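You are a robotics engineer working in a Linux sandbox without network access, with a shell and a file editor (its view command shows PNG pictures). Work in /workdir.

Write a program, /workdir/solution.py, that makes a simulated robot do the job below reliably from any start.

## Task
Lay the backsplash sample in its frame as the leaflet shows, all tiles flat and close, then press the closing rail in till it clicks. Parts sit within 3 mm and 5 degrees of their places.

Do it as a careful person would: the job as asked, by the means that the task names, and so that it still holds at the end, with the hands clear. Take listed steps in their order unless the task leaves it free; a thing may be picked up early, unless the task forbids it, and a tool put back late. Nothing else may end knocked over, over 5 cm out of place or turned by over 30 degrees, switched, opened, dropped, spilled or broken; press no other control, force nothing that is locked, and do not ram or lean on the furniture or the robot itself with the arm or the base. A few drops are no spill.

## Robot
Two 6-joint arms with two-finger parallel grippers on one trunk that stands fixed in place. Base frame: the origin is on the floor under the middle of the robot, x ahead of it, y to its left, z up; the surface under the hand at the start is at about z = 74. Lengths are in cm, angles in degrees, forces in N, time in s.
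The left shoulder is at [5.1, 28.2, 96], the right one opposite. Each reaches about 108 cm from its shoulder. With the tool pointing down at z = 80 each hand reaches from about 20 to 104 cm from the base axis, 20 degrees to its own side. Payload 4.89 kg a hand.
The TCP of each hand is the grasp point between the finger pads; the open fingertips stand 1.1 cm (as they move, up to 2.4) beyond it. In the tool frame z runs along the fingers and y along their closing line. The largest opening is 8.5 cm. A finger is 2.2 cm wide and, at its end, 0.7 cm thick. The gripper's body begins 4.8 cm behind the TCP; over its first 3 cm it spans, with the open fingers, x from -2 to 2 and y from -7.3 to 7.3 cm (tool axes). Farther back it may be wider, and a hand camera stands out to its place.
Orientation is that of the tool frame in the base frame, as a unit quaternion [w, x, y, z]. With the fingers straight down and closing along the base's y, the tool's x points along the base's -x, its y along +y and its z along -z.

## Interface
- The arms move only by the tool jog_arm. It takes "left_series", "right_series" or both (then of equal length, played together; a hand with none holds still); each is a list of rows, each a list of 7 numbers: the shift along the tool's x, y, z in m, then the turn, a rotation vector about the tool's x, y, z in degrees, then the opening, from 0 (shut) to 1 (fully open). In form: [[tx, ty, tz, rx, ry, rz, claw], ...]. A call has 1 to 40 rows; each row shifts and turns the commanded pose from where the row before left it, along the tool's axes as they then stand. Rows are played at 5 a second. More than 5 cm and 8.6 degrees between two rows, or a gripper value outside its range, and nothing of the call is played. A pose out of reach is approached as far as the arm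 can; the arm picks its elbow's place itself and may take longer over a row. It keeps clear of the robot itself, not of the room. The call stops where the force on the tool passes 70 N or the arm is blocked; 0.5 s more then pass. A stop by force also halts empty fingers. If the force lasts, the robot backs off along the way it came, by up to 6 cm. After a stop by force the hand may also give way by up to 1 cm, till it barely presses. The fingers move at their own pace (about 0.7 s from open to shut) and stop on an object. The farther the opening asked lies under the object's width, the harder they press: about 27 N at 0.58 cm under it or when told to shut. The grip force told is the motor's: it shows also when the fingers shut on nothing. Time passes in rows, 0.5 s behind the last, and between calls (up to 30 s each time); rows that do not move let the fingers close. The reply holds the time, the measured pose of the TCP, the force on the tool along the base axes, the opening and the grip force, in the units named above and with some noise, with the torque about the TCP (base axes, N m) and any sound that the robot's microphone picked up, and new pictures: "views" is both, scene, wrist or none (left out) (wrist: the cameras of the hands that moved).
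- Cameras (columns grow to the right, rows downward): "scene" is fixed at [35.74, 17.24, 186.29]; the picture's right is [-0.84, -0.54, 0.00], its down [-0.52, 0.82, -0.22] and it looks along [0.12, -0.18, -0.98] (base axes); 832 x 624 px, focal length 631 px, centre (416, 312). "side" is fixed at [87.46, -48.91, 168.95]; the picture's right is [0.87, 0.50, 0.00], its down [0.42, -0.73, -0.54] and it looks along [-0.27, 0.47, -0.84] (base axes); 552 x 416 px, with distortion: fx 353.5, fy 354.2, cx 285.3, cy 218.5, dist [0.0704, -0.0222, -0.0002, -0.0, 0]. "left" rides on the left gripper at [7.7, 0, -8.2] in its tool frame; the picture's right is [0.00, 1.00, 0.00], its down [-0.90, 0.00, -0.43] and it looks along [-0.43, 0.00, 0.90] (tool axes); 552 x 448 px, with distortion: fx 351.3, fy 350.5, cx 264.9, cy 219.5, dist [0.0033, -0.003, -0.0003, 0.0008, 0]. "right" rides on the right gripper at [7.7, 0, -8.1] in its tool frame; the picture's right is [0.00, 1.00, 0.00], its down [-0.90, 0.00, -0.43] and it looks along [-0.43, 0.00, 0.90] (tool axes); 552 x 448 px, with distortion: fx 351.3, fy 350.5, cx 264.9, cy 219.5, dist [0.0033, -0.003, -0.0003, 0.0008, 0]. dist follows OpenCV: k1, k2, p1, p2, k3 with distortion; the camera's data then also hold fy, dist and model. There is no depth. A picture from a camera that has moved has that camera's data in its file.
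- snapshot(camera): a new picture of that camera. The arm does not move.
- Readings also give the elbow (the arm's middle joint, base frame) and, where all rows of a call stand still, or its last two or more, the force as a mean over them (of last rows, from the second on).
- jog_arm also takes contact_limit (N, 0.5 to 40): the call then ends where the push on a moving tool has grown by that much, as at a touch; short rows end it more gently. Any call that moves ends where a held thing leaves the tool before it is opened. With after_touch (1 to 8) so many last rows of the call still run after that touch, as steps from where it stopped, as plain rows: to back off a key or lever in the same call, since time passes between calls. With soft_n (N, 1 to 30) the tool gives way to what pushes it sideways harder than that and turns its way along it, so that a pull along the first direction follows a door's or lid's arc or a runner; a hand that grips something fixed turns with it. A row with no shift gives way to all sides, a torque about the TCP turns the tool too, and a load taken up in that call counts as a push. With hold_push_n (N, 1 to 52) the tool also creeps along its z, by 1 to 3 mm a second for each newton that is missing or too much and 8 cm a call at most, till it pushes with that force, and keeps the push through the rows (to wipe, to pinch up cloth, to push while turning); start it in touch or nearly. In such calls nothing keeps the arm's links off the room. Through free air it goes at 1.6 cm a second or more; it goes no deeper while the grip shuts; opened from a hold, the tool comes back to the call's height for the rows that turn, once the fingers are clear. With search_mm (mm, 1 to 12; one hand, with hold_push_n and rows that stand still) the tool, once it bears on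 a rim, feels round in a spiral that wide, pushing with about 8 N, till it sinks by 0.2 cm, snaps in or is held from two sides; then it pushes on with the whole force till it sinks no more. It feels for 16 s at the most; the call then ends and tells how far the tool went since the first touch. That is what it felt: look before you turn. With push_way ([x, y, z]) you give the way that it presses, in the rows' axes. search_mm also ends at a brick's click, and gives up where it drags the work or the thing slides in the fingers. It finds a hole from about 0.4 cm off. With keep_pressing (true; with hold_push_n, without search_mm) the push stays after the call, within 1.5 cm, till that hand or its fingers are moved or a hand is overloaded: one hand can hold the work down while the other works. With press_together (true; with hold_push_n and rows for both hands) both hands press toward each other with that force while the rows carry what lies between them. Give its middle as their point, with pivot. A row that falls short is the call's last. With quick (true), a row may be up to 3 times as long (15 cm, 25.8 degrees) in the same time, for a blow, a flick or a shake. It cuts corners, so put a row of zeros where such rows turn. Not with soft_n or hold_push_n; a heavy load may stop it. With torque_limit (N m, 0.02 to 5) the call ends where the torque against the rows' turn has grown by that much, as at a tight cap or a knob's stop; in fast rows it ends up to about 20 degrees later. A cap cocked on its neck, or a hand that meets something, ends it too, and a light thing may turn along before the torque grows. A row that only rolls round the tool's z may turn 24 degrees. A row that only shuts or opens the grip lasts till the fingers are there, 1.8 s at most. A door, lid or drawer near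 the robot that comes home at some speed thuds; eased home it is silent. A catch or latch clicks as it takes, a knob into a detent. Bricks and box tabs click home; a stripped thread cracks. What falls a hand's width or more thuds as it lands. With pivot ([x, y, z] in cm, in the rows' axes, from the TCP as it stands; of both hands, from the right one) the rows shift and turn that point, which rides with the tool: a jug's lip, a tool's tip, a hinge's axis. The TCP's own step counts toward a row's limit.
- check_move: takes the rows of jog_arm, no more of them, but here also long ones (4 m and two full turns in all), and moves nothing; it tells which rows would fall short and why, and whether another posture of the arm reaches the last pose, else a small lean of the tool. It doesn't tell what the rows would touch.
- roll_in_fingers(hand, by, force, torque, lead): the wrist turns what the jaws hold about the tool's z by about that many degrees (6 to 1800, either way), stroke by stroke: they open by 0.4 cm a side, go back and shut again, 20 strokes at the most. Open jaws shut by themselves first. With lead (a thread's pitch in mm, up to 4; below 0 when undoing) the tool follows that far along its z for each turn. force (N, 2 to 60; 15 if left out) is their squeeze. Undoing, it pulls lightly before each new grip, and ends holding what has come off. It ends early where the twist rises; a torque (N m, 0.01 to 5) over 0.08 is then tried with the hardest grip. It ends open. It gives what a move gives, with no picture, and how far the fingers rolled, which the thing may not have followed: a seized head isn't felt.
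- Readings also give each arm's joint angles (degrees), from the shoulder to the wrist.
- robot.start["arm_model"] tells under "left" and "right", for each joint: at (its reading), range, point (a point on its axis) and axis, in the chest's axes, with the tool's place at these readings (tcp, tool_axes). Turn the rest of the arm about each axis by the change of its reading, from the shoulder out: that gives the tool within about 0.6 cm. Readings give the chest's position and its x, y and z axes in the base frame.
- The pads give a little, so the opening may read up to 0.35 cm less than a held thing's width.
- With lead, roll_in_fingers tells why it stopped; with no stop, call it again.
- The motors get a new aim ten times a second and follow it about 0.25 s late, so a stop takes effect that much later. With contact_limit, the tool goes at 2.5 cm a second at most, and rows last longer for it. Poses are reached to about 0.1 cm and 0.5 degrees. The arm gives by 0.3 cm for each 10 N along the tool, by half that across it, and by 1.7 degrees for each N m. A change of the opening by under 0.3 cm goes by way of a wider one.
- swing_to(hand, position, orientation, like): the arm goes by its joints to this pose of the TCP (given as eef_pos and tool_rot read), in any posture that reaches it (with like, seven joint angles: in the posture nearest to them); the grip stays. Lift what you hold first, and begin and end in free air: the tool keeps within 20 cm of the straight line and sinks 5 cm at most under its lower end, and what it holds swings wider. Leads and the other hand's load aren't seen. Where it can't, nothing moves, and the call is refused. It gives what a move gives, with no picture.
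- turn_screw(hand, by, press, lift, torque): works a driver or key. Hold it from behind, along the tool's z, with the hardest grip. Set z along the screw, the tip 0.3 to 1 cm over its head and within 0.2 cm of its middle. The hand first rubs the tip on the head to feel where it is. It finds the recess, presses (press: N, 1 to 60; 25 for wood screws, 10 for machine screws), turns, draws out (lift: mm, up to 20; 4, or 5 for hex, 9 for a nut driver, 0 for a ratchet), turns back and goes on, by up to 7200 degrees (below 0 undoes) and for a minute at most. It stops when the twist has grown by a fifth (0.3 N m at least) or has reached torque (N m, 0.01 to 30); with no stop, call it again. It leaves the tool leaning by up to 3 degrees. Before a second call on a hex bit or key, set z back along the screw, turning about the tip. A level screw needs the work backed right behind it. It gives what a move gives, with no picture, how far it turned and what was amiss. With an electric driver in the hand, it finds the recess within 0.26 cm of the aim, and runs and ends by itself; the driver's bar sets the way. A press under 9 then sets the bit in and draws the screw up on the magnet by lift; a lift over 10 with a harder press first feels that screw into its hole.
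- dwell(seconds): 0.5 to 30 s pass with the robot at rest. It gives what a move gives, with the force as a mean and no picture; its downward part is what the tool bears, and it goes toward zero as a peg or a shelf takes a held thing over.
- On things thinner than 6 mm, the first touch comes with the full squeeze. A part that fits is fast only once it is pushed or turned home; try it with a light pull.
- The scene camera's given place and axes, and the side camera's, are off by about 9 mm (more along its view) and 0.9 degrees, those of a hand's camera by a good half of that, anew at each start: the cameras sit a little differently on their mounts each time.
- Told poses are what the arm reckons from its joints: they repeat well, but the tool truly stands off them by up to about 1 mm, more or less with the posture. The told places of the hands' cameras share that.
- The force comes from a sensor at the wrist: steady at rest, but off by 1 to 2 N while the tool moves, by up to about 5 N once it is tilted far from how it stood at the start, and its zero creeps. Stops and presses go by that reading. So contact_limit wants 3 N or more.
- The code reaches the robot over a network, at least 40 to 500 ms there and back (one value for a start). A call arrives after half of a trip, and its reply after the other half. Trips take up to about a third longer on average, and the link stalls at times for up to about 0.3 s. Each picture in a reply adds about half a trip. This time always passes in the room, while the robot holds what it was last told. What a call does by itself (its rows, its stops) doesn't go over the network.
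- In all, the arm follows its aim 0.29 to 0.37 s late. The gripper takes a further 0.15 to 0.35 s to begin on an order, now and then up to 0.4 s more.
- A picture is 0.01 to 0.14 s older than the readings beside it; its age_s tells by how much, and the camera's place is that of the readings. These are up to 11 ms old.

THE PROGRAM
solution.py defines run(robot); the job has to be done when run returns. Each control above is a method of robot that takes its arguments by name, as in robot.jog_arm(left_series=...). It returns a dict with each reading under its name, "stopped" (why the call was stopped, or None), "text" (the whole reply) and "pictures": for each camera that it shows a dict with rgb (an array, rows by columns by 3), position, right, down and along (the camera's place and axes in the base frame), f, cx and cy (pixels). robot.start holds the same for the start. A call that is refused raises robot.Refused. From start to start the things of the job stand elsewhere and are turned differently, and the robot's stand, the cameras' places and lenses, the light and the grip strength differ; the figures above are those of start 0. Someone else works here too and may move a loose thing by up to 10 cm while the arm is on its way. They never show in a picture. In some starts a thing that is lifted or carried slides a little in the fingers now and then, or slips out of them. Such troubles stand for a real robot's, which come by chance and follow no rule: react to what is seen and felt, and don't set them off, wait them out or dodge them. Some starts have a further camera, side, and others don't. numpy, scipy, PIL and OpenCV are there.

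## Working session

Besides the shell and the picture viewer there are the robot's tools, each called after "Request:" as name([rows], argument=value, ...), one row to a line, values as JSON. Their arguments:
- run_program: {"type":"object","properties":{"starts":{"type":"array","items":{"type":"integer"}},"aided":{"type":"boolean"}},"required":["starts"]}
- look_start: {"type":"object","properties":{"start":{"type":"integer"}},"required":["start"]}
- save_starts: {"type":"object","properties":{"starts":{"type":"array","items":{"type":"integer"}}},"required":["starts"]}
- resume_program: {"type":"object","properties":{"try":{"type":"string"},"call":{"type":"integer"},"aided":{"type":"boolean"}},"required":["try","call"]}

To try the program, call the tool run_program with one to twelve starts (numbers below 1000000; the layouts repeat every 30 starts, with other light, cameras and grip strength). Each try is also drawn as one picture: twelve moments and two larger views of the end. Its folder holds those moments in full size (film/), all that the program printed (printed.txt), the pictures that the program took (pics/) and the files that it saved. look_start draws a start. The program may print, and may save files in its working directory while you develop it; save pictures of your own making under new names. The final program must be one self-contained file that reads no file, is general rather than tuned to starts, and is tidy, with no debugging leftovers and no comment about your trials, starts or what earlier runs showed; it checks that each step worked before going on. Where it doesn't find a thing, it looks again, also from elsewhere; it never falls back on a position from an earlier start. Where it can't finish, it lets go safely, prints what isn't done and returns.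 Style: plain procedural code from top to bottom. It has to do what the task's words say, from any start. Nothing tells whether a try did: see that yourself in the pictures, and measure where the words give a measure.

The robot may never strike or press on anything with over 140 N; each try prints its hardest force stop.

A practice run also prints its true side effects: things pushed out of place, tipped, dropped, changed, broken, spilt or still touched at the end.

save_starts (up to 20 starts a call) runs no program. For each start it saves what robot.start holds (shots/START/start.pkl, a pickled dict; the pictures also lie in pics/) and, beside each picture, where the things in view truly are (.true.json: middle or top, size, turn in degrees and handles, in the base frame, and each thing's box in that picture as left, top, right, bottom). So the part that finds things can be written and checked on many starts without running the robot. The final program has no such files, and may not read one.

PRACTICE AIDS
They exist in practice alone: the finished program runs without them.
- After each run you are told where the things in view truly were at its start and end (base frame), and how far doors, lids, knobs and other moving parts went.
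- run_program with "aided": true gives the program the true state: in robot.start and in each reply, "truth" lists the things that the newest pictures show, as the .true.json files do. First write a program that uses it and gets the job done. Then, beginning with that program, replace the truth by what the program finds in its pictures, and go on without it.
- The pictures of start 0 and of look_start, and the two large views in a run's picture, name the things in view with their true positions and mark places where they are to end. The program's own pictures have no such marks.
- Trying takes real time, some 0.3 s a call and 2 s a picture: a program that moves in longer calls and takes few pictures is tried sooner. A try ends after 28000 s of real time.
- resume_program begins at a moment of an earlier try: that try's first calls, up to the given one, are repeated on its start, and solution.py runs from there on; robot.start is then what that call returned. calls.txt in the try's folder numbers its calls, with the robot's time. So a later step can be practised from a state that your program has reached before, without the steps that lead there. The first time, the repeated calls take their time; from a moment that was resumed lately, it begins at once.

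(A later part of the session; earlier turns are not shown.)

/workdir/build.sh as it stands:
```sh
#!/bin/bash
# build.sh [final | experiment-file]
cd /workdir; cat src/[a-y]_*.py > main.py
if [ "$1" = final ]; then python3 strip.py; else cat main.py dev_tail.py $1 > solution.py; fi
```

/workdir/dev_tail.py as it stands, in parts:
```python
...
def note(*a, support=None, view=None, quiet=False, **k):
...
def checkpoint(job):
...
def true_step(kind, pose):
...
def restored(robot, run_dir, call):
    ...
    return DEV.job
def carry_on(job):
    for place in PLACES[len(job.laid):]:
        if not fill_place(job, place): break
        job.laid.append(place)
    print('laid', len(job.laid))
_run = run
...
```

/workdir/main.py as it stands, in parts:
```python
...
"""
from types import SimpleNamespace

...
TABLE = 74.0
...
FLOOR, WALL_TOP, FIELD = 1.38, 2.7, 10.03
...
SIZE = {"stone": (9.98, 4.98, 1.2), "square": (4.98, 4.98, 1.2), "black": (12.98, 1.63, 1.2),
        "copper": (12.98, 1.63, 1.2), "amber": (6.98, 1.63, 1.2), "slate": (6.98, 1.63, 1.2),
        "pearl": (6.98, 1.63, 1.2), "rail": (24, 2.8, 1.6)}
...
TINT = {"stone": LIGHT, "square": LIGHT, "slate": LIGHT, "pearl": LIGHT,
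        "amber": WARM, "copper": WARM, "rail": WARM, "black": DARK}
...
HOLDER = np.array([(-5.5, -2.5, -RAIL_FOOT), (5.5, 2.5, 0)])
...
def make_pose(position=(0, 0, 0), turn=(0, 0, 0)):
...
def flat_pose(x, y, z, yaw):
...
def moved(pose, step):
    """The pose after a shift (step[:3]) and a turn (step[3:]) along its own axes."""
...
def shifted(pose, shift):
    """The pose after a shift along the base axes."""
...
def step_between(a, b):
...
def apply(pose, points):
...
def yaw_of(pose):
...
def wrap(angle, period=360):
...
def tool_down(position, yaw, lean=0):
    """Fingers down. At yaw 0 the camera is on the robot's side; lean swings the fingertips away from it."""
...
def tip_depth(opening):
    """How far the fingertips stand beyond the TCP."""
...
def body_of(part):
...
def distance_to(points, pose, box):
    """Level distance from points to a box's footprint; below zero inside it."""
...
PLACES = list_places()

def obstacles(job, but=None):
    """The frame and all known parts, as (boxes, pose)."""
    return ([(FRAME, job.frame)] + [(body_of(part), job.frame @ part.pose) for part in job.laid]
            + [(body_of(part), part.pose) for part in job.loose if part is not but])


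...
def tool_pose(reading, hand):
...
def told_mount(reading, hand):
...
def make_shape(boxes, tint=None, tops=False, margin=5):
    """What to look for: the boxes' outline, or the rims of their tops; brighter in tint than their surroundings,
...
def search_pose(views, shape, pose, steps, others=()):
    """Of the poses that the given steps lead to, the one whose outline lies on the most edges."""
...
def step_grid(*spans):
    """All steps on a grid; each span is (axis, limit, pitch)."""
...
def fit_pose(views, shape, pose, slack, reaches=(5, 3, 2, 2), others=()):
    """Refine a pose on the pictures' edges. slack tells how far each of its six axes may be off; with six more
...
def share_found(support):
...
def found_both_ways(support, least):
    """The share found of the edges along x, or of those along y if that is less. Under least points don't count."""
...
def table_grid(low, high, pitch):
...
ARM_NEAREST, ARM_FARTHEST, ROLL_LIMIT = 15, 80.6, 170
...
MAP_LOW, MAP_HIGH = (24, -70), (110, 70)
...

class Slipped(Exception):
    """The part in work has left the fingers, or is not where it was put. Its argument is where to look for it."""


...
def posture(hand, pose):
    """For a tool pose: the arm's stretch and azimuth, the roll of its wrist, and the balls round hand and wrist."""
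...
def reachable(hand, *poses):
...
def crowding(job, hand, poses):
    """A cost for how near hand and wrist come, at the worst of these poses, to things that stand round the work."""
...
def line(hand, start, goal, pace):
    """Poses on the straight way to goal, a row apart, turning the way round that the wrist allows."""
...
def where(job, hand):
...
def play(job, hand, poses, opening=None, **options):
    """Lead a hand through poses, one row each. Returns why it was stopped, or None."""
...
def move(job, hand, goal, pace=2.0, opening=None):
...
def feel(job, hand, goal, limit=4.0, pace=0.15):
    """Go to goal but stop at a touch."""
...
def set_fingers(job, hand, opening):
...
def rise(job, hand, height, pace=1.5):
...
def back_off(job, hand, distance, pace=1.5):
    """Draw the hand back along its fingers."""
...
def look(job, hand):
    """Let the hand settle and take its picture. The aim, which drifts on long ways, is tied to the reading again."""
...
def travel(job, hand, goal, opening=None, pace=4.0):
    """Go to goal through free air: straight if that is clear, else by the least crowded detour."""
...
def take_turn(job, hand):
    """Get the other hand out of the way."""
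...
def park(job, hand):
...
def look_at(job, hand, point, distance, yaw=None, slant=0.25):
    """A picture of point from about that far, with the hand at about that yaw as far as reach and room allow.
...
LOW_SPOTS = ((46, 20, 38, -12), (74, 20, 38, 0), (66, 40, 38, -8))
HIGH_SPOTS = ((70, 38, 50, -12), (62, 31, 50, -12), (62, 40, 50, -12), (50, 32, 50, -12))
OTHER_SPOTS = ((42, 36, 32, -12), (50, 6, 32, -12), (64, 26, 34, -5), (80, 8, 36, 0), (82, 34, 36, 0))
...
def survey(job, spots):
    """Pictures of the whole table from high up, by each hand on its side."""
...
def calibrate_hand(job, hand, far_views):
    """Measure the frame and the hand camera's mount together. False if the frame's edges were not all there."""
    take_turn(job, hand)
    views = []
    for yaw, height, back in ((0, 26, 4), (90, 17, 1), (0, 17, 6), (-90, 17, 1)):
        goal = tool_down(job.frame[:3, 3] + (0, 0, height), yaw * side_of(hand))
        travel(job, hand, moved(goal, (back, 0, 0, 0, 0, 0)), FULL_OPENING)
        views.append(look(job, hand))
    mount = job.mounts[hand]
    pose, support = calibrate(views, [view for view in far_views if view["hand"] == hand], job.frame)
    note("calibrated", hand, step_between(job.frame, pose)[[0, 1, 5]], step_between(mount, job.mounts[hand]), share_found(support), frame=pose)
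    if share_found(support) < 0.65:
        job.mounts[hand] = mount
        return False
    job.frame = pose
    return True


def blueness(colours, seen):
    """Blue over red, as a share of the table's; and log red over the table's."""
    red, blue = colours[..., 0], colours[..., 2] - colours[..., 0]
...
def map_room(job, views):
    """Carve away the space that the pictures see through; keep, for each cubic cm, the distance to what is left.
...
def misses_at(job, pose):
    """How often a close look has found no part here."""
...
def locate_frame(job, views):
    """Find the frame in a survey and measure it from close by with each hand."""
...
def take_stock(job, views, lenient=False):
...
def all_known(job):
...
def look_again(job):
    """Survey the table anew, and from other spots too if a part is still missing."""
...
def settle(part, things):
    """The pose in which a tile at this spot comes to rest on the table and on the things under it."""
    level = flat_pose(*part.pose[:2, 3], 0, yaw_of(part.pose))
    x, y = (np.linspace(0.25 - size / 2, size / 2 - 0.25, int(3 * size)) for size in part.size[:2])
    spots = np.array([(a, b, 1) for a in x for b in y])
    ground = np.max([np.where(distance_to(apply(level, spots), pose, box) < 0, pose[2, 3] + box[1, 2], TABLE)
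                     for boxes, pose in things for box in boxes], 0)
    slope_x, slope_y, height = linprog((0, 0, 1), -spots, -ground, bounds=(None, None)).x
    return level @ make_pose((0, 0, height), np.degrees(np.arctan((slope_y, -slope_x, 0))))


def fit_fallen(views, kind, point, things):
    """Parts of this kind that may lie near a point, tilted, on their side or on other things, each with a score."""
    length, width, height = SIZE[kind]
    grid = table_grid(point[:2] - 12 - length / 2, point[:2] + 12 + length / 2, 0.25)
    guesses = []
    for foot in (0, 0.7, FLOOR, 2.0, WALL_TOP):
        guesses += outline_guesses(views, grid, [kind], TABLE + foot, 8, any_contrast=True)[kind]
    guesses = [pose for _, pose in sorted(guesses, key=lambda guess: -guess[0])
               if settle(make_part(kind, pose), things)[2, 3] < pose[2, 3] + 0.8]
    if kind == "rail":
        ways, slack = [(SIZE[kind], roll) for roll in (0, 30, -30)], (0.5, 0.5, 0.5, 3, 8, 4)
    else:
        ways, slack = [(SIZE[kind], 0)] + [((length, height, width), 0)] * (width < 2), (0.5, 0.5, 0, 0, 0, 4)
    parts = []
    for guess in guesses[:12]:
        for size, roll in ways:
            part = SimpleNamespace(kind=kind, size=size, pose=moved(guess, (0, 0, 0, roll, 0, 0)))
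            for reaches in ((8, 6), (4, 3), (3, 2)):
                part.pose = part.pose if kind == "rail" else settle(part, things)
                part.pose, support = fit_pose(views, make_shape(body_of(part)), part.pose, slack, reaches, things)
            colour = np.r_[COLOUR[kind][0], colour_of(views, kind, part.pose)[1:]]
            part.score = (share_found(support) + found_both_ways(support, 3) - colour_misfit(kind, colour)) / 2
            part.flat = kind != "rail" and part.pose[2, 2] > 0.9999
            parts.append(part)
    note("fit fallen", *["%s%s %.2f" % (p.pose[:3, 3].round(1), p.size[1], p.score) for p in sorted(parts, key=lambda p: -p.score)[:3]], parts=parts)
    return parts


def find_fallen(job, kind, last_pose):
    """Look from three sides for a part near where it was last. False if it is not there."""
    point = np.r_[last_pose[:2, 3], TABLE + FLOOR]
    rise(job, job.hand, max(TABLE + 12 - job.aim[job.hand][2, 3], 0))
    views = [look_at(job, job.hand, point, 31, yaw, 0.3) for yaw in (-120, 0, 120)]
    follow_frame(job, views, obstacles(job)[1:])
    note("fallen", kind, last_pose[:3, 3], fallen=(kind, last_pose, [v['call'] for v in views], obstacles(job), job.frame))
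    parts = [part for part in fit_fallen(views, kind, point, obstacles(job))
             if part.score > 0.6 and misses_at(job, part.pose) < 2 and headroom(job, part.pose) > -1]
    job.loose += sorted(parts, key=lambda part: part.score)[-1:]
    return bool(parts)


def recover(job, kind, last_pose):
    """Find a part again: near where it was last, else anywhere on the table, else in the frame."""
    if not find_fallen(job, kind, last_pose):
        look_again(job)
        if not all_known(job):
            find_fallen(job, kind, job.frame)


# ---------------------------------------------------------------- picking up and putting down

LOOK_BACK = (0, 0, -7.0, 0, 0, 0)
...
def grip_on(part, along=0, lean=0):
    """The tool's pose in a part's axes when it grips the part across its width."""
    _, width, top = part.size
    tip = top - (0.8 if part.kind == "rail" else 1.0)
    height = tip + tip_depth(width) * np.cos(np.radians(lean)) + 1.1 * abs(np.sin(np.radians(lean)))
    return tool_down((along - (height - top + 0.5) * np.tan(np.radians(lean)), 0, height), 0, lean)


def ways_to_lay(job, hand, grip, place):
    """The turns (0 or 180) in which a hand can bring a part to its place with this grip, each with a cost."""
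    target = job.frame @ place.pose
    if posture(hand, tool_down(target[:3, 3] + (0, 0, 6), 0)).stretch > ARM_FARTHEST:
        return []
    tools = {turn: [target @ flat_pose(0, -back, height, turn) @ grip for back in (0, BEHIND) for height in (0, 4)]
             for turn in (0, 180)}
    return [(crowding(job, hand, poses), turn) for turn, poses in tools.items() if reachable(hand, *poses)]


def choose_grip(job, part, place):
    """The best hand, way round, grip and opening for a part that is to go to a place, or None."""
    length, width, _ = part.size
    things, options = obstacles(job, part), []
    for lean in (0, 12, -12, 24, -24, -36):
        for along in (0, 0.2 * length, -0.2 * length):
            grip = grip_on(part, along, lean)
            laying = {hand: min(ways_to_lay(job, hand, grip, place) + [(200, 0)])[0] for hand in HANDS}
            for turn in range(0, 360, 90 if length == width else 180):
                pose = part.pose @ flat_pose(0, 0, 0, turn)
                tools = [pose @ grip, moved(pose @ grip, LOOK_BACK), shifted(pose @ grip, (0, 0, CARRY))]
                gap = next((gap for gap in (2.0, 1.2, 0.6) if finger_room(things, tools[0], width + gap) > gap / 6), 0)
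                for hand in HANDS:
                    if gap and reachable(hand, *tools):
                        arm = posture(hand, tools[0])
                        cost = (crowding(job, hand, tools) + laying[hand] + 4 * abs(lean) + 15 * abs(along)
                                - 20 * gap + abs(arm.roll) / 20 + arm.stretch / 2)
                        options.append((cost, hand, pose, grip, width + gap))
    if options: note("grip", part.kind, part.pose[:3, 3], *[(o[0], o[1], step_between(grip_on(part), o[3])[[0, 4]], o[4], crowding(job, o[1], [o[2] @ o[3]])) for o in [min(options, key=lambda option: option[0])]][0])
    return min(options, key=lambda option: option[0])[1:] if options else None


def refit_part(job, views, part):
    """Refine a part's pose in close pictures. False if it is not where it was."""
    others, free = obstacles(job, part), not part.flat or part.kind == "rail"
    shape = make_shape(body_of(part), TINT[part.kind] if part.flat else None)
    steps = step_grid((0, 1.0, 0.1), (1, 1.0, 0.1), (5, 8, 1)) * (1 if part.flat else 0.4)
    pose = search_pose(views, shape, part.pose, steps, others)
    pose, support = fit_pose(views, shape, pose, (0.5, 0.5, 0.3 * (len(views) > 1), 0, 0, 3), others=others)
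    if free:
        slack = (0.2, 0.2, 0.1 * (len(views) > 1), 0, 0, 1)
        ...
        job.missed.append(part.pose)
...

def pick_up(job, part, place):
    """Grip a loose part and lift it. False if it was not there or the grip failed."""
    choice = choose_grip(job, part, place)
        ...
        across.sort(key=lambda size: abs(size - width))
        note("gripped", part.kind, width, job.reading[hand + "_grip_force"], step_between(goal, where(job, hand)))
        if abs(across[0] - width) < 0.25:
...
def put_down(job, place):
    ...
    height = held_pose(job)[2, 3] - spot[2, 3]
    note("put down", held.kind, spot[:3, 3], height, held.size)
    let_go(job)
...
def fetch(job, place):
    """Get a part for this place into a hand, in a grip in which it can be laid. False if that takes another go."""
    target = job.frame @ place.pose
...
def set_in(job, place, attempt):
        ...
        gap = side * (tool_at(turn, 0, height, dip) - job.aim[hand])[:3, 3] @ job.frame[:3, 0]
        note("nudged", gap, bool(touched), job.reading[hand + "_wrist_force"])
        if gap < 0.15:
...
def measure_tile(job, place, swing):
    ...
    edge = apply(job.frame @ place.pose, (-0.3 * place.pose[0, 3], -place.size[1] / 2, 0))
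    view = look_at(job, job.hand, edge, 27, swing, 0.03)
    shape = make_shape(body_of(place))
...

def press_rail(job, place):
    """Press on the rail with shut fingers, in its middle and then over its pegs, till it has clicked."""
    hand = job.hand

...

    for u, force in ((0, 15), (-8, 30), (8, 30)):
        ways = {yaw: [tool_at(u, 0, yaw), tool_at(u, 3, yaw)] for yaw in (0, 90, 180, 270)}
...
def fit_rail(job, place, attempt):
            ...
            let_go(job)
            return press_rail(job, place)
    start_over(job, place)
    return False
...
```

```bash
cd /workdir && python3 - <<'E'
import re
def sub(f, a, b):
    s = open('src/'+f).read(); assert s.count(a) == 1, (f, a, s.count(a)); open('src/'+f, 'w').write(s.replace(a, b))

# ---- finding
sub('d_finding.py', '''    level = flat_pose(*part.pose[:2, 3], 0, yaw_of(part.pose))''', '''    level = flat_pose(*part.pose[:2, 3], TABLE, yaw_of(part.pose))''')
sub('d_finding.py', '''(0, 0, 1), -spots, -ground, bounds''', '''(0, 0, 1), -spots, TABLE - ground, bounds''')
sub('d_finding.py', '''            part.flat = kind != "rail" and part.pose[2, 2] > 0.9999
''', '''            part.flat = kind != "rail" and size == SIZE[kind] and part.pose[2, 3] < TABLE + 0.05
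''')
sub('d_finding.py', 'if part.score > 0.6 and misses_at', 'if part.score > 0.66 and misses_at')
sub('d_finding.py', '''def recover(job, kind, last_pose):
    """Find a part again: near where it was last, else anywhere on the table, else in the frame."""
    if not find_fallen(job, kind, last_pose):
        look_again(job)
        if not all_known(job):
            find_fallen(job, kind, job.frame)
''', '''def recover(job, kind, last_pose):
    """Find a part again: near where it was last, else anywhere on the table, else in the frame."""
    if last_pose is not None and find_fallen(job, kind, last_pose):
        return True
    look_again(job)
    known = sum(part.kind == kind for part in job.loose + job.laid)
    if known < sum(place.kind == kind for place in PLACES):
        find_fallen(job, kind, job.frame)
    return any(part.kind == kind for part in job.loose)
''')
sub('c_arms.py', '''class Slipped(Exception):
    """The part in work has left the fingers, or is not where it was put. Its argument is where to look for it."""
''', '''class Lost(Exception):
    """The part in work has left the fingers or is not where it should be. The argument is its last pose, or None."""


class Stuck(Exception):
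    """The job cannot go on. The argument says why."""
''')
for f in ('c_arms.py', 'e_picking.py', 'f_laying.py', 'g_run.py'):
    s = open('src/'+f).read(); open('src/'+f, 'w').write(s.replace('Slipped', 'Lost'))

# ---- laying
sub('f_laying.py', 'look_at(job, job.hand, edge, 27, swing, 0.03)', 'look_at(job, job.hand, edge, 27, yaw_of(job.aim[job.hand]) + swing, 0.03)')
sub('f_laying.py', 'for u, force in ((0, 15), (-8, 30), (8, 30)):', 'for u, force in ((0, 15), (-8, 30), (8, 30), (0, 45)):')
sub('f_laying.py', '''            return True
    return False


def fit_rail''', '''            return
    raise Stuck("the rail is down in its place, but no click was heard")


def fit_rail''')
sub('f_laying.py', '''            return press_rail(job, place)
''', '''            press_rail(job, place)
            return True
''')
E
cat > src/e_picking.py <<'E'
# ---------------------------------------------------------------- picking up and putting down

LOOK_BACK = (0, 0, -7.0, 0, 0, 0)
CARRY = WALL_TOP + 2.3
BEHIND = 1.8
TOPPLE = 45


def level_room(things, points):
    """The least level distance from points to things that stand higher than they do."""
    return min(np.where(apply(np.linalg.inv(pose), points)[:, 2] < box[1, 2] - 0.3,
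                        distance_to(points, pose, box), 9).min() for boxes, pose in things for box in boxes)


def finger_room(things, tool, opening):
    tip = tip_depth(opening)
    return level_room(things, apply(tool, [(x, side * (opening / 2 + out), tip - up) for x in (-1.1, 0, 1.1)
                                           for side in (-1, 1) for out, up in ((0, 0), (0.7, 0), (1.3, 0.8))]))


def on_its_side(part):
    return part.size[1] < part.size[2]


def grip_on(part, along=0, lean=0):
    """The tool's pose in a part's axes when it grips the part across its width."""
    _, width, top = part.size
    tip = top - (0.55 if on_its_side(part) else 0.8 if part.kind == "rail" else 1.0)
    height = tip + tip_depth(width) * np.cos(np.radians(lean)) + 1.1 * abs(np.sin(np.radians(lean)))
    return tool_down((along - (height - top + 0.5) * np.tan(np.radians(lean)), 0, height), 0, lean)


def ways_to_lay(job, hand, grip, place):
    """The turns (0 or 180) in which a hand can bring a part to its place with this grip, each with a cost."""
    target = job.frame @ place.pose
    if posture(hand, tool_down(target[:3, 3] + (0, 0, 6), 0)).stretch > ARM_FARTHEST:
        return []
    tools = {turn: [target @ flat_pose(0, -back, height, turn) @ grip for back in (0, BEHIND) for height in (0, 4)]
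             for turn in (0, 180)}
    return [(crowding(job, hand, poses), turn) for turn, poses in tools.items() if reachable(hand, *poses)]


def choose_grip(job, part, place):
    """The best hand, way round, grip and opening for a part that is to go to a place, or None."""
    length, width, _ = part.size
    things, options = obstacles(job, part), []
    for lean in (0, 12, -12, 24, -24, -36):
        for along in (0, 0.2 * length, -0.2 * length):
            grip = grip_on(part, along, lean)
            laying = {hand: min(ways_to_lay(job, hand, grip, place) + [(200, 0)])[0] for hand in HANDS}
            for turn in range(0, 360, 90 if length == width else 180):
                pose = part.pose @ flat_pose(0, 0, 0, turn)
                tools = [pose @ grip, moved(pose @ grip, LOOK_BACK), shifted(pose @ grip, (0, 0, CARRY))]
                gap = next((gap for gap in (2.0, 1.2, 0.6) if finger_room(things, tools[0], width + gap) > gap / 6), 0)
                for hand in HANDS:
                    if gap and reachable(hand, *tools):
                        arm = posture(hand, tools[0])
                        cost = (crowding(job, hand, tools) + laying[hand] + 4 * abs(lean) + 15 * abs(along)
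                                - 20 * gap + abs(arm.roll) / 20 + arm.stretch / 2)
                        options.append((cost, hand, pose, grip, width + gap))
    if options: note("grip", part.kind, part.pose[:3, 3], *[(o[0], o[1], step_between(grip_on(part), o[3])[[0, 4]], o[4], crowding(job, o[1], [o[2] @ o[3]])) for o in [min(options, key=lambda option: option[0])]][0])
    return min(options, key=lambda option: option[0])[1:] if options else None


def drag_clear(job, part):
    """Press on a part that leaves the fingers no room, and slide it to where it does. Returns its new pose."""
    length, width, top = part.size
    things, options = obstacles(job, part), []
    underside = [(x * (length / 2 - 0.25), y * (width / 2 - 0.25), 0)
                 for x in np.linspace(-1, 1, 15) for y in np.linspace(-1, 1, 5)]
    for angle in range(0, 360, 45):
        way = flat_pose(0, 0, 0, yaw_of(part.pose) + angle)[:3, 0]
        for distance in (1, 2, 3, 4):
            goal = shifted(part.pose, distance * way)
            if level_room(things, apply(goal, underside)) < 0:
                break
            room = finger_room(things, goal @ grip_on(part), width + 1.2)
            options.append((min(room, 0.8) - distance / 20, goal))
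    tools = [(hand, tool_down(apply(part.pose, (0, 0, top)) + (0, 0, tip_depth(0)), yaw_of(part.pose) + turn))
             for hand in HANDS for turn in (0, 180)]
    tools = [(hand, tool) for hand, tool in tools if reachable(hand, tool, moved(tool, LOOK_BACK))]
    if not options or not tools:
        raise Stuck(f"the fingers cannot get at the {part.kind} part")
    goal = max(options, key=lambda option: option[0])[1]
    hand, tool = min(tools, key=lambda item: crowding(job, item[0], [item[1]]) + posture(*item).stretch)
    take_turn(job, hand)
    travel(job, hand, moved(tool, LOOK_BACK), 0)
    look(job, hand)
    move(job, hand, shifted(tool, (0, 0, 2.0)))
    if feel(job, hand, shifted(tool, (0, 0, -0.5)), 4.0, 0.2):
        start = job.aim[hand]
        play(job, hand, [start] * 3 + line(hand, start, shifted(start, (goal - part.pose)[:3, 3]), 0.25), hold_push_n=6)
    note("dragged", part.kind, (goal - part.pose)[:3, 3], job.reading[hand + "_wrist_force"], job.reading["stopped"])
    rise(job, hand, 4.0)
    return goal


def refit_part(job, views, part):
    """Refine a part's pose in close pictures. False if it is not where it was."""
    others, stereo = obstacles(job, part), len(views) > 1
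    shape = make_shape(body_of(part), TINT[part.kind] if part.flat else None)
    steps = step_grid((0, 1.0, 0.1), (1, 1.0, 0.1), (2, 0.75 * stereo, 0.25), (5, 8, 1)) * (1 if part.flat else 0.4)
    pose = search_pose(views, shape, part.pose, steps, others)
    pose, support = fit_pose(views, shape, pose, (0.5, 0.5, 0.3 * stereo, 0, 0, 3), others=others)
    if stereo:
        pose, support = fit_pose(views, make_shape(shape.boxes), pose, (0.2, 0.2, 0.1, 0, 0, 1), (3, 2, 2), others)
    note("refit", part.kind, step_between(part.pose, pose)[[0, 1, 2, 5]], found_both_ways(support, 2), true_step(part.kind, pose), support=support, view=views[-1], fits=[(shape, pose)])
    doubted = misses_at(job, part.pose) > 0 or not part.flat
    if share_found(support) < 0.4 or (found_both_ways(support, 2) < 0.45 and not doubted):
        return False
    part.pose = pose
    return True


def pick_up(job, part, hand, grip, opening):
    """Grip a loose part and lift it. False if it was not there or the grip failed."""
    take_turn(job, hand)
    views = []
    if part.kind == "rail":
        views.append(look_at(job, hand, part.pose[:3, 3], 26, wrap(yaw_of(part.pose) + 90, 180)))
    if travel(job, hand, moved(part.pose @ grip, LOOK_BACK), opening):
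        return False
    if not refit_part(job, views + [look(job, hand)], part):
        return False
    goal = part.pose @ grip
    move(job, hand, moved(goal, (0, 0, -2.0, 0, 0, 0)))
    feel(job, hand, goal, 5.0, 0.3)
    if step_between(goal, where(job, hand))[2] > -0.5:
        set_fingers(job, hand, 0)
        width, (length, *across) = job.reading[hand + "_width"], part.size
        across.sort(key=lambda size: abs(size - width))
        note("gripped", part.kind, width, job.reading[hand + "_grip_force"], step_between(goal, where(job, hand)))
        if abs(across[0] - width) < 0.25:
            grip = moved(grip, step_between(goal, where(job, hand)) * (1, 0, 1, 0, 1, 0))
            job.held = SimpleNamespace(kind=part.kind, size=(length, *across), pose=np.linalg.inv(grip), hand=hand,
                                       origin=part.pose, flat=part.flat and across[0] > across[1])
            if part.kind == "rail" and job.holder is None:
                job.holder = part.pose
            rise(job, hand, max(TABLE + CARRY - part.pose[2, 3], 2.5), 1.0)
            return True
        set_fingers(job, hand, opening)
    back_off(job, hand, 7.0)
    return False


def held_pose(job):
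    return where(job, job.held.hand) @ job.held.pose


def let_go(job):
    held, job.held = job.held, None
    set_fingers(job, held.hand, held.size[1] + 0.55)
    back_off(job, held.hand, 2.0, 0.7)


def free_spot(job, place, grip):
    """A pose on the bare table for the held part, near where it came from, with room for the hand in this grip and
    within reach of a hand that can lay it."""
    held = job.held
    grid = table_grid(MAP_LOW, MAP_HIGH, 1.0)
    cells = np.dstack([grid, np.full(grid.shape[:2], TABLE)])
    room = np.min([job.room[..., 1] - 4] + [distance_to(cells, pose, boxes[0]) for boxes, pose in obstacles(job)], 0)
    if job.holder is not None:
        room = np.minimum(room, distance_to(cells, job.holder, HOLDER))
    outline = np.vstack([[(x, y, 0) for x in np.linspace(-0.5, 0.5, 7) * held.size[0]
                          for y in np.linspace(-0.5, 0.5, 5) * (held.size[1] + 4)],
                         apply(grip, [(x, 0, -z) for x in (-2, 2) for z in range(0, 16, 3)])])
    upright, options = grip_on(held), []
    layers = [hand for hand in HANDS if ways_to_lay(job, hand, upright, place)]
    for x, y in table_grid((38, -36), (82, 37), 2.0).reshape(-1, 2):
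        for yaw in range(0, 360, 45):
            pose = flat_pose(x, y, TABLE, yaw)
            gap = ndimage.map_coordinates(room, (apply(pose, outline)[:, :2] - MAP_LOW).T, order=1).min()
            if gap > 0.5 and reachable(held.hand, pose @ grip, shifted(pose @ grip, (0, 0, CARRY))):
                again = [crowding(job, hand, [pose @ upright]) for hand in layers if reachable(hand, pose @ upright)]
                options.append((crowding(job, held.hand, [pose @ grip]) + min(again + [300]) - 10 * min(gap, 5)
                                + np.linalg.norm((pose - held.origin)[:2, 3])
                                + abs(wrap(yaw - yaw_of(held.origin))) / 15, pose))
    return min(options, key=lambda option: option[0])[1] if options else held.origin


def put_down(job, place):
    """Set the held part down where it can be gripped afresh; the rail goes back where it stood. A strip that is on
    its side, and held high enough, is set on its edge so that it rolls onto its broad face."""
    held, hand, grip = job.held, job.held.hand, np.linalg.inv(job.held.pose)
    length, width, height = held.size
    topple = on_its_side(held) and apply(grip, (0, 0, tip_depth(width)))[2] > 0.9
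    if topple:
        grip = make_pose((0, -height / 2, 0), (-TOPPLE, 0, 0)) @ shifted(grip, (0, -width / 2, 0))
    rise(job, hand, max(TABLE + CARRY + 0.7 - held_pose(job)[2, 3], 0), 1.0)
    spot = job.holder if held.kind == "rail" else free_spot(job, place, grip)
    above = shifted(spot, (0, 0, TABLE + CARRY + 0.7 - spot[2, 3]))
    travel(job, hand, above @ grip, pace=3.0)
    look(job, hand)
    feel(job, hand, shifted(spot, (0, 0, -0.6)) @ grip, 4.0, 0.25)
    early = (where(job, hand) - spot @ grip)[2, 3]
    note("put down", held.kind, spot[:3, 3], early, held.size, topple)
    let_go(job)
    rise(job, hand, 4.0)
    if early > 1.0 or topple:
        raise Lost(spot)
    job.loose.append(SimpleNamespace(kind=held.kind, size=held.size, pose=spot, flat=not on_its_side(held)))


def fetch(job, place):
    """Get a part for this place into a hand, in a grip in which it can be laid. False if that takes another go."""
    target = job.frame @ place.pose
    parts = [part for part in job.loose if part.kind == place.kind]
    if not parts:
        raise Lost(None)
    part = min(parts, key=lambda part: np.linalg.norm((part.pose - target)[:2, 3]) + 99 * part.flat)
    job.loose = [other for other in job.loose if other is not part]
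    choice = choose_grip(job, part, place)
    if choice is None:
        raise Lost(drag_clear(job, part))
    hand, part.pose, grip, opening = choice
    if not pick_up(job, part, hand, grip, opening):
        job.missed.append(part.pose)
        raise Lost(part.pose)
    if job.held.flat and ways_to_lay(job, hand, np.linalg.inv(job.held.pose), place):
        return True
    put_down(job, place)
    return False


E
sed -i 's/obstacles(job, part)/obstacles(job)/' src/e_picking.py
python3 - <<'E'
def sub(f, a, b):
    s = open('/workdir/src/'+f).read(); assert s.count(a) == 1, (f, a, s.count(a)); open('/workdir/src/'+f, 'w').write(s.replace(a, b))
sub('a_geometry.py', 'def obstacles(job, but=None):', 'def obstacles(job):')
sub('a_geometry.py', 'for part in job.loose if part is not but])', 'for part in job.loose])')
E
cat > src/g_run.py <<'E'
# ---------------------------------------------------------------- the job

def get_bearings(job):
    """Find the frame, the things that stand round it and the parts."""
    for hand in HANDS:
        rise(job, hand, TABLE + 36 - job.aim[hand][2, 3], 4.0)
    views = survey(job, LOW_SPOTS + HIGH_SPOTS)
    if not locate_frame(job, views) and not locate_frame(job, views + survey(job, OTHER_SPOTS)):
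        raise Stuck("the frame was not found")
    map_room(job, views)
    take_stock(job, views)
    if not all_known(job):
        look_again(job)


def fill_place(job, place):
    """Fetch a part and fit it in its place, starting over where it is lost or does not go in."""
    fit = fit_rail if place.kind == "rail" else lay_tile
    for attempt in range(12):
        checkpoint(job)
        try:
            if fetch(job, place) and fit(job, place, attempt):
                job.laid.append(place)
                return
        except Lost as lost:
            print("Looking for the", place.kind, "part.")
            if not recover(job, place.kind, lost.args[0]) and not recover(job, place.kind, lost.args[0]):
                raise Stuck(f"no {place.kind} part was found") from None
    raise Stuck(f"the {place.kind} part would not go in")


def withdraw(job):
    """Set down what is still held and take both hands clear."""
    if job.held:
        with suppress(Lost):
            put_down(job, PLACES[len(job.laid)])
    for hand in HANDS:
        rise(job, hand, max(TABLE + 12 - job.aim[hand][2, 3], 0))
        park(job, hand)


def run(robot):
    start = robot.start
    job = SimpleNamespace(robot=robot, reading=start, hand=None, held=None, frame=None, room=None, holder=None,
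                          loose=[], laid=[], missed=[], sounds=[],
                          aim={hand: tool_pose(start, hand) for hand in HANDS},
                          claw={hand: 1.0 for hand in HANDS},
                          mounts={hand: told_mount(start, hand) for hand in HANDS})
    try:
        get_bearings(job)
        for place in PLACES:
            fill_place(job, place)
        print("All tiles are laid and the rail has clicked in.")
    except (Stuck, robot.Refused) as reason:
        print(f"Stopped: {reason}. Not done:", ", ".join(place.kind for place in PLACES[len(job.laid):]))
    withdraw(job)
E
sed -i 's/^from types import SimpleNamespace/from contextlib import suppress\nfrom types import SimpleNamespace/' src/a_geometry.py
python3 - <<'E'
s=open('/workdir/dev_tail.py').read()
s=s.replace('''    for place in PLACES[len(job.laid):]:
        if not fill_place(job, place): break
        job.laid.append(place)
    print('laid', len(job.laid))''','''    for place in PLACES[len(job.laid):][:count]: fill_place(job, place)
    print('laid', len(job.laid))''').replace('def carry_on(job):','def carry_on(job, count=14):')
open('/workdir/dev_tail.py','w').write(s)
E
./build.sh && python3 -m pyflakes main.py 2>&1 | grep -v "'note'\|true_step\|checkpoint"; python3 t26.py 017_start27 | cut -c1-110; grep -n "SAID\|rail\|landed" runs/016_start17/notes.txt | head -20; cat runs/016_start17/printed.txt | cut -c1-400
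```

```text
python3.13: No module named pyflakes
copper 4s true tilt 10 | 0.78 e[ 0.15 -0.4   0.03] t10 w1.6; 0.78 e[ 0.15 -0.4   0.03] t10 w1.6; 0.64 e[ 0.05 
   at [ 53.95 -10.9   76.38]
pearl 3s true tilt 0 | 0.90 e[ 0.03 -0.06  0.02] t0 w1.6; 0.90 e[ 0.03 -0.06  0.02] t0 w1.6; 0.90 e[ 0.03 -0.0
   at [50.37  0.36 75.38]
square 2s true tilt 18 | 1.00 e[-0.02 -0.06  0.04] t19 w5.0; 1.00 e[-0.02 -0.06  0.04] t19 w5.0; 0.43 e[-7.12 
   at [60.31 -6.14 76.29]
stone 2s true tilt 1 | 0.98 e[-0.06 -0.04  0.02] t0 w5.0; 0.98 e[-0.06 -0.04  0.02] t0 w5.0; 0.38 e[-1.6   9.5
   at [65.56 -0.06 76.58]
stone 2s true tilt 23 | 0.97 e[-0.    0.01 -0.04] t23 w5.0; 0.97 e[-0.    0.01 -0.04] t23 w5.0; 0.97 e[-0.    
   at [54.52 10.86 75.99]
square 2s true tilt 0 | 0.83 e[ 0.02 -0.01  0.  ] t0 w5.0; 0.83 e[ 0.02 -0.01  0.  ] t0 w5.0; 0.83 e[ 0.02 -0.
   at [ 62.08 -21.39  74.  ]
rail 4s true tilt 0 | 0.97 e[-0.03 -0.11 -0.04] t2 w2.8; 0.97 e[-0.03 -0.11 -0.04] t2 w2.8; 0.97 e[-0.03 -0.11
   at [ 39.54 -19.38  74.89]
1:#339 t814 grip rail [ 87.5  -27.75  75.6 ] 166.14 right [4.8 0. ] 4.8 93.87
2:#344 t834 refit rail [-0.04 -0.08  0.03 -0.18] 0.76 true[-0.01 -0.02  0.02] y0.2 tilt0 sup 0.77 0:25/44 1:52/52 3:71/100 6:12/12 7:5/5
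3:#347 t841 gripped rail 2.81 33.2 [-0.01 -0.03  0.01 -0.16  0.   -0.02]
4:#350 t849 held rail true[0.03 0.   0.13] y-0.3 tilt1
6:#352 t855 rail landed [-0.03  0.06  1.36 -0.24  0.08  0.13] stopped in row 13 (right hand): the force on the tool changed by as much as was asked; the commanded pose now lies on the row's line, as far along as the tool got
7:#362 t876 SAID heard: snap
landed [-0.04  0.06  1.37 -0.16  0.    0.13]
search [65.23, 7.15, 78.96] [-0.6, 0.5, 0.6] [0.04, -0.06, -0.01] 2.81 ['the right tool went since the first touch: [-0.22, 0.02, -0.8]', 'stopped in row 2 (right hand): it sank and bears again, or is held from two sides; the commanded pose is now the measured one']
[-0.01 -0.12  0.58  0.81 -0.33 -0.03]
true[ 0.04 -0.1   0.67] y-0.2 tilt1
let go true[ 0.04 -0.1   0.27] y-0.2 tilt0
touch [65.42, 2.34, 79.41] [0.2, 0.4, 0.3] [-0.03, -0.01, -0.03] 0.0 ['heard: snap', "stopped in row 13 (right hand): the force on the tool changed by as much as was asked; the commanded pose now lies on the row's line, as far along as the tool got"]
[ 0.    0.02 -0.15  0.08 -0.08  0.08]
press 10 [65.42, 2.34, 79.4] [-2.5, -1.8, 10.1] [0.02, 0.07, -0.03] 0.0 []
[ 0.    0.02 -0.14  0.08 -0.08  0.08]
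press 20 [65.42, 2.34, 79.4] [-5.0, -3.3, 18.4] [0.0, 0.08, -0.03] 0.0 []
[ 0.    0.02 -0.14  0.   -0.16  0.08]
press 30 [65.42, 2.35, 79.4] [-8.2, -5.1, 31.0] [-0.08, 0.19, -0.03] 0.0 []
[ 0.01  0.02 -0.14  0.   -0.16  0.08]
press 40 [65.42, 2.35, 79.39] [-11.2, -7.1, 41.5] [-0.1, 0.21, -0.03] 0.0 []
[ 0.01  0.02 -0.13 -0.08 -0.08  0.  ]
press 50 [65.43, 2.35, 79.39] [-13.5, -8.2, 49.4] [-0.15, 0.25, -0.03] 0.0 []
[ 0.01  0.03 -0.13 -0.08 -0.08  0.  ]
true[ 0.04 -0.1   0.17] y-0.2 tilt0
```

```bash
cd /workdir
cat > x3.py <<'E'

def flip(job, kind):
    part = [p for p in job.loose if p.kind == kind][0]
    job.loose = [p for p in job.loose if p is not part]
    opts = [(crowding(job, h, T) + posture(h, T[0]).stretch, h, T) for h in HANDS for turn in (90, -90) for s in (1, -1)
            for T in [[moved(part.pose @ tool_down((0, 0, 0.85), turn, s * a), (0, 0, -0.5, 0, 0, 0)) @ make_pose((0, 0, -0.9)) for a in (40, -40)]] if reachable(h, *T)]
    _, hand, (a, b) = min(opts, key=lambda o: o[0])
    take_turn(job, hand); travel(job, hand, shifted(a, (0, 0, 6)), 8.5); look(job, hand)
    feel(job, hand, a, 4, 0.3); set_fingers(job, hand, 0); print('ends', job.reading[hand + '_width'])
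    rise(job, hand, 4); move(job, hand, shifted(b, (0, 0, 4))); feel(job, hand, b, 4, 0.3)
    set_fingers(job, hand, 8.5); rise(job, hand, 5)
    print('flipped found', recover(job, kind, part.pose), [(p.size, p.flat) for p in job.loose if p.kind == kind])
def unlay(job):
    place = job.laid.pop()
    print('unlaid found', recover(job, place.kind, job.frame @ place.pose), [(p.pose[:3, 3], p.flat) for p in job.loose if p.kind == place.kind])
def experiment(robot):
    job = restored(robot, '015_start27', 187)
    part = [p for p in job.loose if p.kind == 'copper'][0]
    part.pose = shifted(part.pose, (-5, 4, 0))
    carry_on(job, 1)
    unlay(job); carry_on(job, 1)
    flip(job, 'pearl'); carry_on(job, 1)
    look_again(job); print(len(job.loose))
    carry_on(job, 2)
    unlay(job); carry_on(job)
    withdraw(job)
E
./build.sh x3.py && python3 -c "import solution"
```

```text
(no output)
```

Request:
resume_program(try="015_start27", call=187, aided=true)

```text
start 27: the program ran to its end; ended at 1222 s after 325 calls; force stops 0; side effects: none; picture: runs/018_start27/film.png
truly, at the start (base frame, cm): sample frame middle [59.5, -3.0, 75.3], turned -91.0 degrees; stone tile middle [37.3, 5.4, 74.6], turned -59.0 degrees; stone tile middle [43.6, 33.9, 74.6], turned 51.0 degrees; black strip middle [48.4, -29.2, 74.6], turned -69.0 degrees; amber strip middle [53.3, -40.9, 74.6], turned -5.0 degrees; slate strip middle [42.1, -41.3, 74.6], turned 30.0 degrees; black strip middle [66.0, -28.2, 74.6], turned -85.0 degrees; copper strip middle [58.3, -30.4, 74.6], turned -82.0 degrees; pearl strip middle [65.7, -43.7, 74.6], turned 124.0 degrees; square stone tile middle [34.5, 15.3, 74.6], turned 84.0 degrees; stone tile middle [52.8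, 18.6, 74.6], turned 53.0 degrees; square stone tile middle [38.5, -30.8, 74.6], turned 109.0 degrees; stone tile middle [60.3, 39.3, 74.6], turned 89.0 degrees; stone tile middle [74.1, 30.9, 74.6], turned -174.0 degrees; closing rail middle [72.6, -32.8, 75.9], turned -90.0 degrees; drilled stile middle [53.6, -52.5, 85.4], turned -90.0 degrees
truly, at the end (base frame, cm): sample frame middle [59.5, -2.9, 75.3], turned -91.0 degrees; stone tile middle [67.0, -8.0, 76.0], turned 89.0 degrees; stone tile middle [52.2, 2.3, 76.0], turned -91.0 degrees; black strip middle [62.1, -6.6, 76.0], turned 88.0 degrees; amber strip middle [63.6, -9.6, 76.0], turned 88.0 degrees; slate strip middle [62.3, 3.5, 76.0], turned -91.0 degrees; black strip middle [63.9, 0.5, 76.0], turned -91.0 degrees; copper strip middle [60.6, 0.6, 76.0], turned 89.0 degrees; pearl strip middle [60.3, -9.5, 76.0], turned 88.0 degrees; square stone tile middle [57.4, 4.7, 76.0], turned -1.0 degrees; stone tile middle [67.2, 1.9, 76.0], turned -91.0 degrees; square stone tile middle [56.9, -10.3, 76.0], turned 179.0 degrees; stone tile middle [52.0, -7.7, 76.0], turned 89.0 degrees; stone tile middle [57.2, -2.8, 76.0], turned -91.0 degrees; closing rail middle [48.1, -2.7, 75.8], turned -92.0 degrees; drilled stile middle [52.9, -52.4, 85.4], turned -90.0 degrees
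Looking for the copper part.
laid 7
unlaid found True [(array([60.69,  0.66, 75.38]), np.False_)]
Looking for the copper part.
laid 7
The right hand was stopped on its way: stopped in row 24 (right hand): the arm was blocked (hand on something outside); the commanded pose is now the measured one
ends 0.0
flipped found True [((6.98, 1.63, 1.2), np.True_)]
laid 8
6
laid 10
unlaid found True [(array([43.75, 33.75, 74.  ]), True), (array([60.25, 39.25, 74.  ]), True), (array([57.2 , -2.79, 75.38]), np.False_)]
Looking for the stone part.
laid 14
```

```bash
cd /workdir && cut -c1-200 runs/018_start27/notes.txt | grep -v "frame \[\|checkpoint\|nudged\|held " | sed 's/ sup .*//' | head -120
```

```text
#187 t437 grip copper [ 53.25 -26.25  74.  ] -16.52 right [0. 0.] 3.63 0.0
#189 t441 refit copper [0.3 0.8 0.  1. ] 0.0 true[4.42 3.71 0.  ] y1.0 tilt0
#196 t458 fallen copper [ 53.25 -26.25  74.  ]
#196 t458 fit fallen [ 58.3 -30.4  74. ]1.63 0.99 [ 58.3 -30.4  74. ]1.63 0.99 [ 58.3 -30.4  74. ]1.63 0.99
#196 t458 grip copper [ 58.3  -30.38  74.  ] -7.3 right [0. 0.] 3.63 7.6
#198 t469 refit copper [ 0.12  0.08  0.   -0.06] 0.6 true[-0.1  -0.08  0.  ] y0.6 tilt0
#201 t476 gripped copper 1.64 22.1 [ 0.05 -0.    0.03  0.17 -0.15 -0.1 ]
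#208 t492 landed [ 0.1  -1.77  0.06] True [0.8, 0.2, 0.8]
#213 t504 pushed [-0.02  0.03 -0.04 -0.23  0.12  0.01] False [-0.3, 1.0, 0.8]
#217 t510 check copper [-0.03  0.11  0.88] true[0.07 0.08 0.02] y0.5 tilt0
#224 t527 fallen copper [60.52  0.67 75.38]
#224 t527 fit fallen [60.7  0.7 75.4]1.63 0.86 [60.7  0.7 75.4]1.63 0.86 [60.7  0.7 75.4]1.63 0.86
#230 t550 dragged copper [-3.    0.07  0.  ] [2.9, -0.4, 6.2] None
#238 t567 fallen copper [57.69  0.73 75.38]
#238 t567 fit fallen [57.9  0.6 75.4]1.63 0.95 [57.9  0.6 75.4]1.63 0.95 [57.9  0.6 75.4]1.63 0.95
#238 t567 grip copper [57.86  0.61 75.38] -9.1 right [0. 0.] 3.63 0.0
#241 t581 refit copper [0.2  0.01 0.   0.08] 0.78 true[-0.22  0.05  0.02] y0.0 tilt0
#244 t587 gripped copper 1.64 21.6 [ 0.02 -0.03  0.02  0.08 -0.08  0.18]
#249 t601 put down copper [38.  0. 74.] 0.01 (12.98, 1.63, 1.2) False
#252 t606 grip copper [38.  0. 74.] -16.73 right [0. 0.] 3.63 0.0
#254 t609 refit copper [0.02 0.01 0.   0.  ] 0.6 true[-0.22 -0.01  0.  ] y-0.0 tilt0
#257 t615 gripped copper 1.64 22.0 [-0.02  0.    0.    0.24 -0.24  0.  ]
#264 t634 landed [ 0.14 -1.74  0.05] True [0.1, 0.0, 0.1]
#269 t647 pushed [ 0.01  0.02 -0.04 -0.23 -0.11  0.04] False [-0.5, 0.7, 0.3]
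#273 t653 check copper [-0.03  0.11  0.77] true[0.08 0.05 0.02] y0.5 tilt0
#273 t653 travel right [ 65.   -44.24  81.92] 24 573.38
#274 t660 SAID the right wrist leant on something, up to 75 N
#276 t664 SAID the right wrist leant on something, up to 81 N
#289 t695 fallen pearl [ 65.75 -43.75  74.  ]
#289 t695 fit fallen [ 65.6 -43.5  74. ]1.63 0.81 [ 65.6 -43.5  74. ]1.63 0.81 [ 65.6 -43.5  74. ]1.63 0.81
#289 t695 grip pearl [ 65.57 -43.46  74.  ] 132.8 right [-1.5 36. ] 3.63 1.58
#291 t702 refit pearl [-0.04  0.06  0.   -0.27] 1.0 true[0.04 0.02 0.  ] y-0.4 tilt0
#294 t709 gripped pearl 1.64 22.0 [ 0.03  0.01  0.   -0.37  0.    0.01]
#301 t726 landed [-0.02 -1.79  0.04] True [0.4, -0.6, 2.2]
#306 t739 pushed [ 0.01  0.01 -0.02 -0.11  0.   -0.02] False [-0.1, 0.1, 0.1]
#310 t746 check pearl [-0.01 -0.05  0.4 ] true[ 0.07 -0.12  0.02] y-0.6 tilt0
#324 t773 parts square(38,-31)1.00 stone(44,34)0.99 stone(74,31)0.96 stone(60,39)0.94 square(34,15)0.91 rail(73,-33)0.73
#324 t773 grip square [34.5  15.25 74.  ] -25.6 left [0. 0.] 6.98 0.0
#327 t788 refit square [ 0.09  0.06  0.   -0.38] 1.0 true[-0.09 -0.01  0.  ] y0.4 tilt0
#330 t794 gripped square 4.97 21.8 [ 0.   -0.01 -0.01 -0.11  0.01  0.04]
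#337 t811 landed [ 0.03 -1.8   0.06] True [-0.5, 0.5, 0.5]
#342 t823 pushed [-0.09  0.07 -0.04 -0.   -0.11  0.1 ] False [-1.4, 0.4, 0.3]
#346 t829 check square [ 0.04  0.09 -0.15] true[0.01 0.04 0.02] y-0.5 tilt0
#346 t829 grip stone [74.25 31.   74.  ] -10.81 left [0. 0.] 6.98 0.0
#348 t833 refit stone [-0.12 -0.07  0.   -0.  ] 1.0 true[-0.04 -0.01  0.  ] y0.0 tilt0
#351 t840 gripped stone 4.97 21.0 [-0.02  0.03  0.01  0.22  0.24  0.15]
#358 t857 landed [ 0.07 -1.81  0.02] True [-0.2, 0.1, -0.2]
#363 t870 pushed [-0.06  0.07 -0.01  0.    0.11  0.33] False [-1.2, 0.1, 0.0]
#367 t876 check stone [-0.    0.04  0.02] true[-0.03  0.05  0.02] y-0.6 tilt0
#374 t893 fallen stone [57.15 -2.83 75.38]
#374 t893 fit fallen [57.2 -2.8 75.4]4.98 0.98 [57.2 -2.8 75.4]4.98 0.98 [57.2 -2.8 75.4]4.98 0.98
#380 t915 dragged stone [-3.    0.08  0.  ] [3.5, 0.1, 5.6] None
#388 t936 fallen stone [54.2  -2.72 75.38]
#388 t936 fit fallen [54.4 -2.7 75.4]4.98 0.90 [54.4 -2.7 75.4]4.98 0.90 [54.4 -2.7 75.4]4.98 0.90
#388 t936 grip stone [54.43 -2.67 75.38] -11.27 right [0. 0.] 6.98 0.0
#390 t942 refit stone [0.02 0.06 0.   0.1 ] 0.83 true[-0.15 -0.03  0.02] y0.2 tilt0
#393 t949 gripped stone 4.97 21.8 [ 0.02 -0.03  0.05  0.08 -0.08 -0.08]
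#398 t963 put down stone [ 54. -26.  74.] 0.01 (9.98, 4.98, 1.2) False
#401 t968 grip stone [ 54. -26.  74.] -16.13 right [0. 0.] 6.98 0.0
#403 t971 refit stone [ 0.02 -0.04  0.   -0.11] 1.0 true[-0.12  0.04  0.  ] y0.1 tilt0
#406 t977 gripped stone 4.97 22.0 [ 0.   -0.01  0.01 -0.08 -0.24 -0.03]
#413 t995 landed [ 0.15 -1.81  0.08] True [-0.1, 1.0, 0.4]
#419 t1009 pushed [ 0.    0.01 -0.06  0.11 -0.12 -0.1 ] False [-0.9, 1.0, 0.3]
#423 t1015 check stone [-0.    0.04  0.07] true[0.08 0.05 0.02] y0.5 tilt0
#423 t1015 grip square [ 38.5  -30.75  74.  ] -27.69 right [0. 0.] 6.98 0.0
#425 t1020 refit square [-0.   -0.    0.   -2.09] 1.0 true[-0.02 -0.04  0.  ] y0.1 tilt0
#428 t1026 gripped square 4.97 21.6 [ 0.02  0.   -0.   -0.02  0.11  0.15]
#436 t1046 landed [-0.1  -1.74  0.03] True [0.5, 1.1, 1.5]
#441 t1058 pushed [-0.01  0.05 -0.01  0.12  0.11 -0.  ] False [-0.4, 0.3, 0.1]
#445 t1065 check square [-0.16  0.    0.05] true[-0.03 -0.07  0.02] y0.4 tilt0
#445 t1065 grip stone [43.75 33.75 74.  ] 24.68 left [2. 0.] 6.98 19.62
#448 t1072 refit stone [0.13 0.19 0.   0.  ] 0.59 true[-0.11  0.02  0.  ] y-0.0 tilt0
#451 t1078 gripped stone 4.97 21.6 [ 0.03  0.03 -0.01  0.05  0.15 -0.07]
#458 t1096 landed [ 0.   -1.77  0.04] True [-0.6, 0.0, 1.0]
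#463 t1109 pushed [ 0.01  0.01 -0.02  0.    0.34 -0.13] False [-1.6, 0.7, 0.6]
#467 t1115 check stone [ 0.02 -0.04  0.21] true[-0.06 -0.09  0.02] y0.4 tilt0
#467 t1115 grip stone [60.25 39.25 74.  ] 76.75 left [-2.  0.] 6.98 61.68
#469 t1119 refit stone [ 0.08 -0.08  0.    2.39] 1.0 true[-0.02  0.03  0.  ] y-0.4 tilt0
#472 t1126 gripped stone 4.97 21.3 [-0.    0.03  0.03 -0.16  0.    0.04]
#480 t1147 landed [-0.14 -1.84  0.01] True [-0.2, -0.3, 0.4]
#485 t1160 pushed [-0.    0.07 -0.08  0.23 -0.12  0.01] False [-1.7, 0.1, 0.1]
#489 t1166 check stone [-0.13  0.    0.41] true[-0.14 -0.04  0.02] y0.3 tilt0
#489 t1166 grip rail [ 72.75 -32.75  75.6 ] 60.06 right [0. 0.] 4.8 67.5
#494 t1179 refit rail [ 0.01 -0.11 -0.1  -0.02] 0.83 true[ 0.04 -0.04  0.1 ] y0.0 tilt0
#497 t1186 gripped rail 2.79 21.3 [-0.    0.03 -0.04 -0.32  0.16  0.06]
#502 t1200 rail at [-0.06  0.01  0.53 -0.    0.16 -0.2 ] None
#502 t1200 rail at [-0.06  0.01  0.53 -0.    0.16 -0.2 ] None
#502 t1200 rail at [-0.06  0.01  0.53 -0.    0.16 -0.2 ] None
#502 t1200 rail at [-0.06  0.01  0.53 -0.    0.16 -0.2 ] None
#507 t1212 SAID heard: snap
#509 t1216 pressed 0 0.07 ['heard: snap']
```

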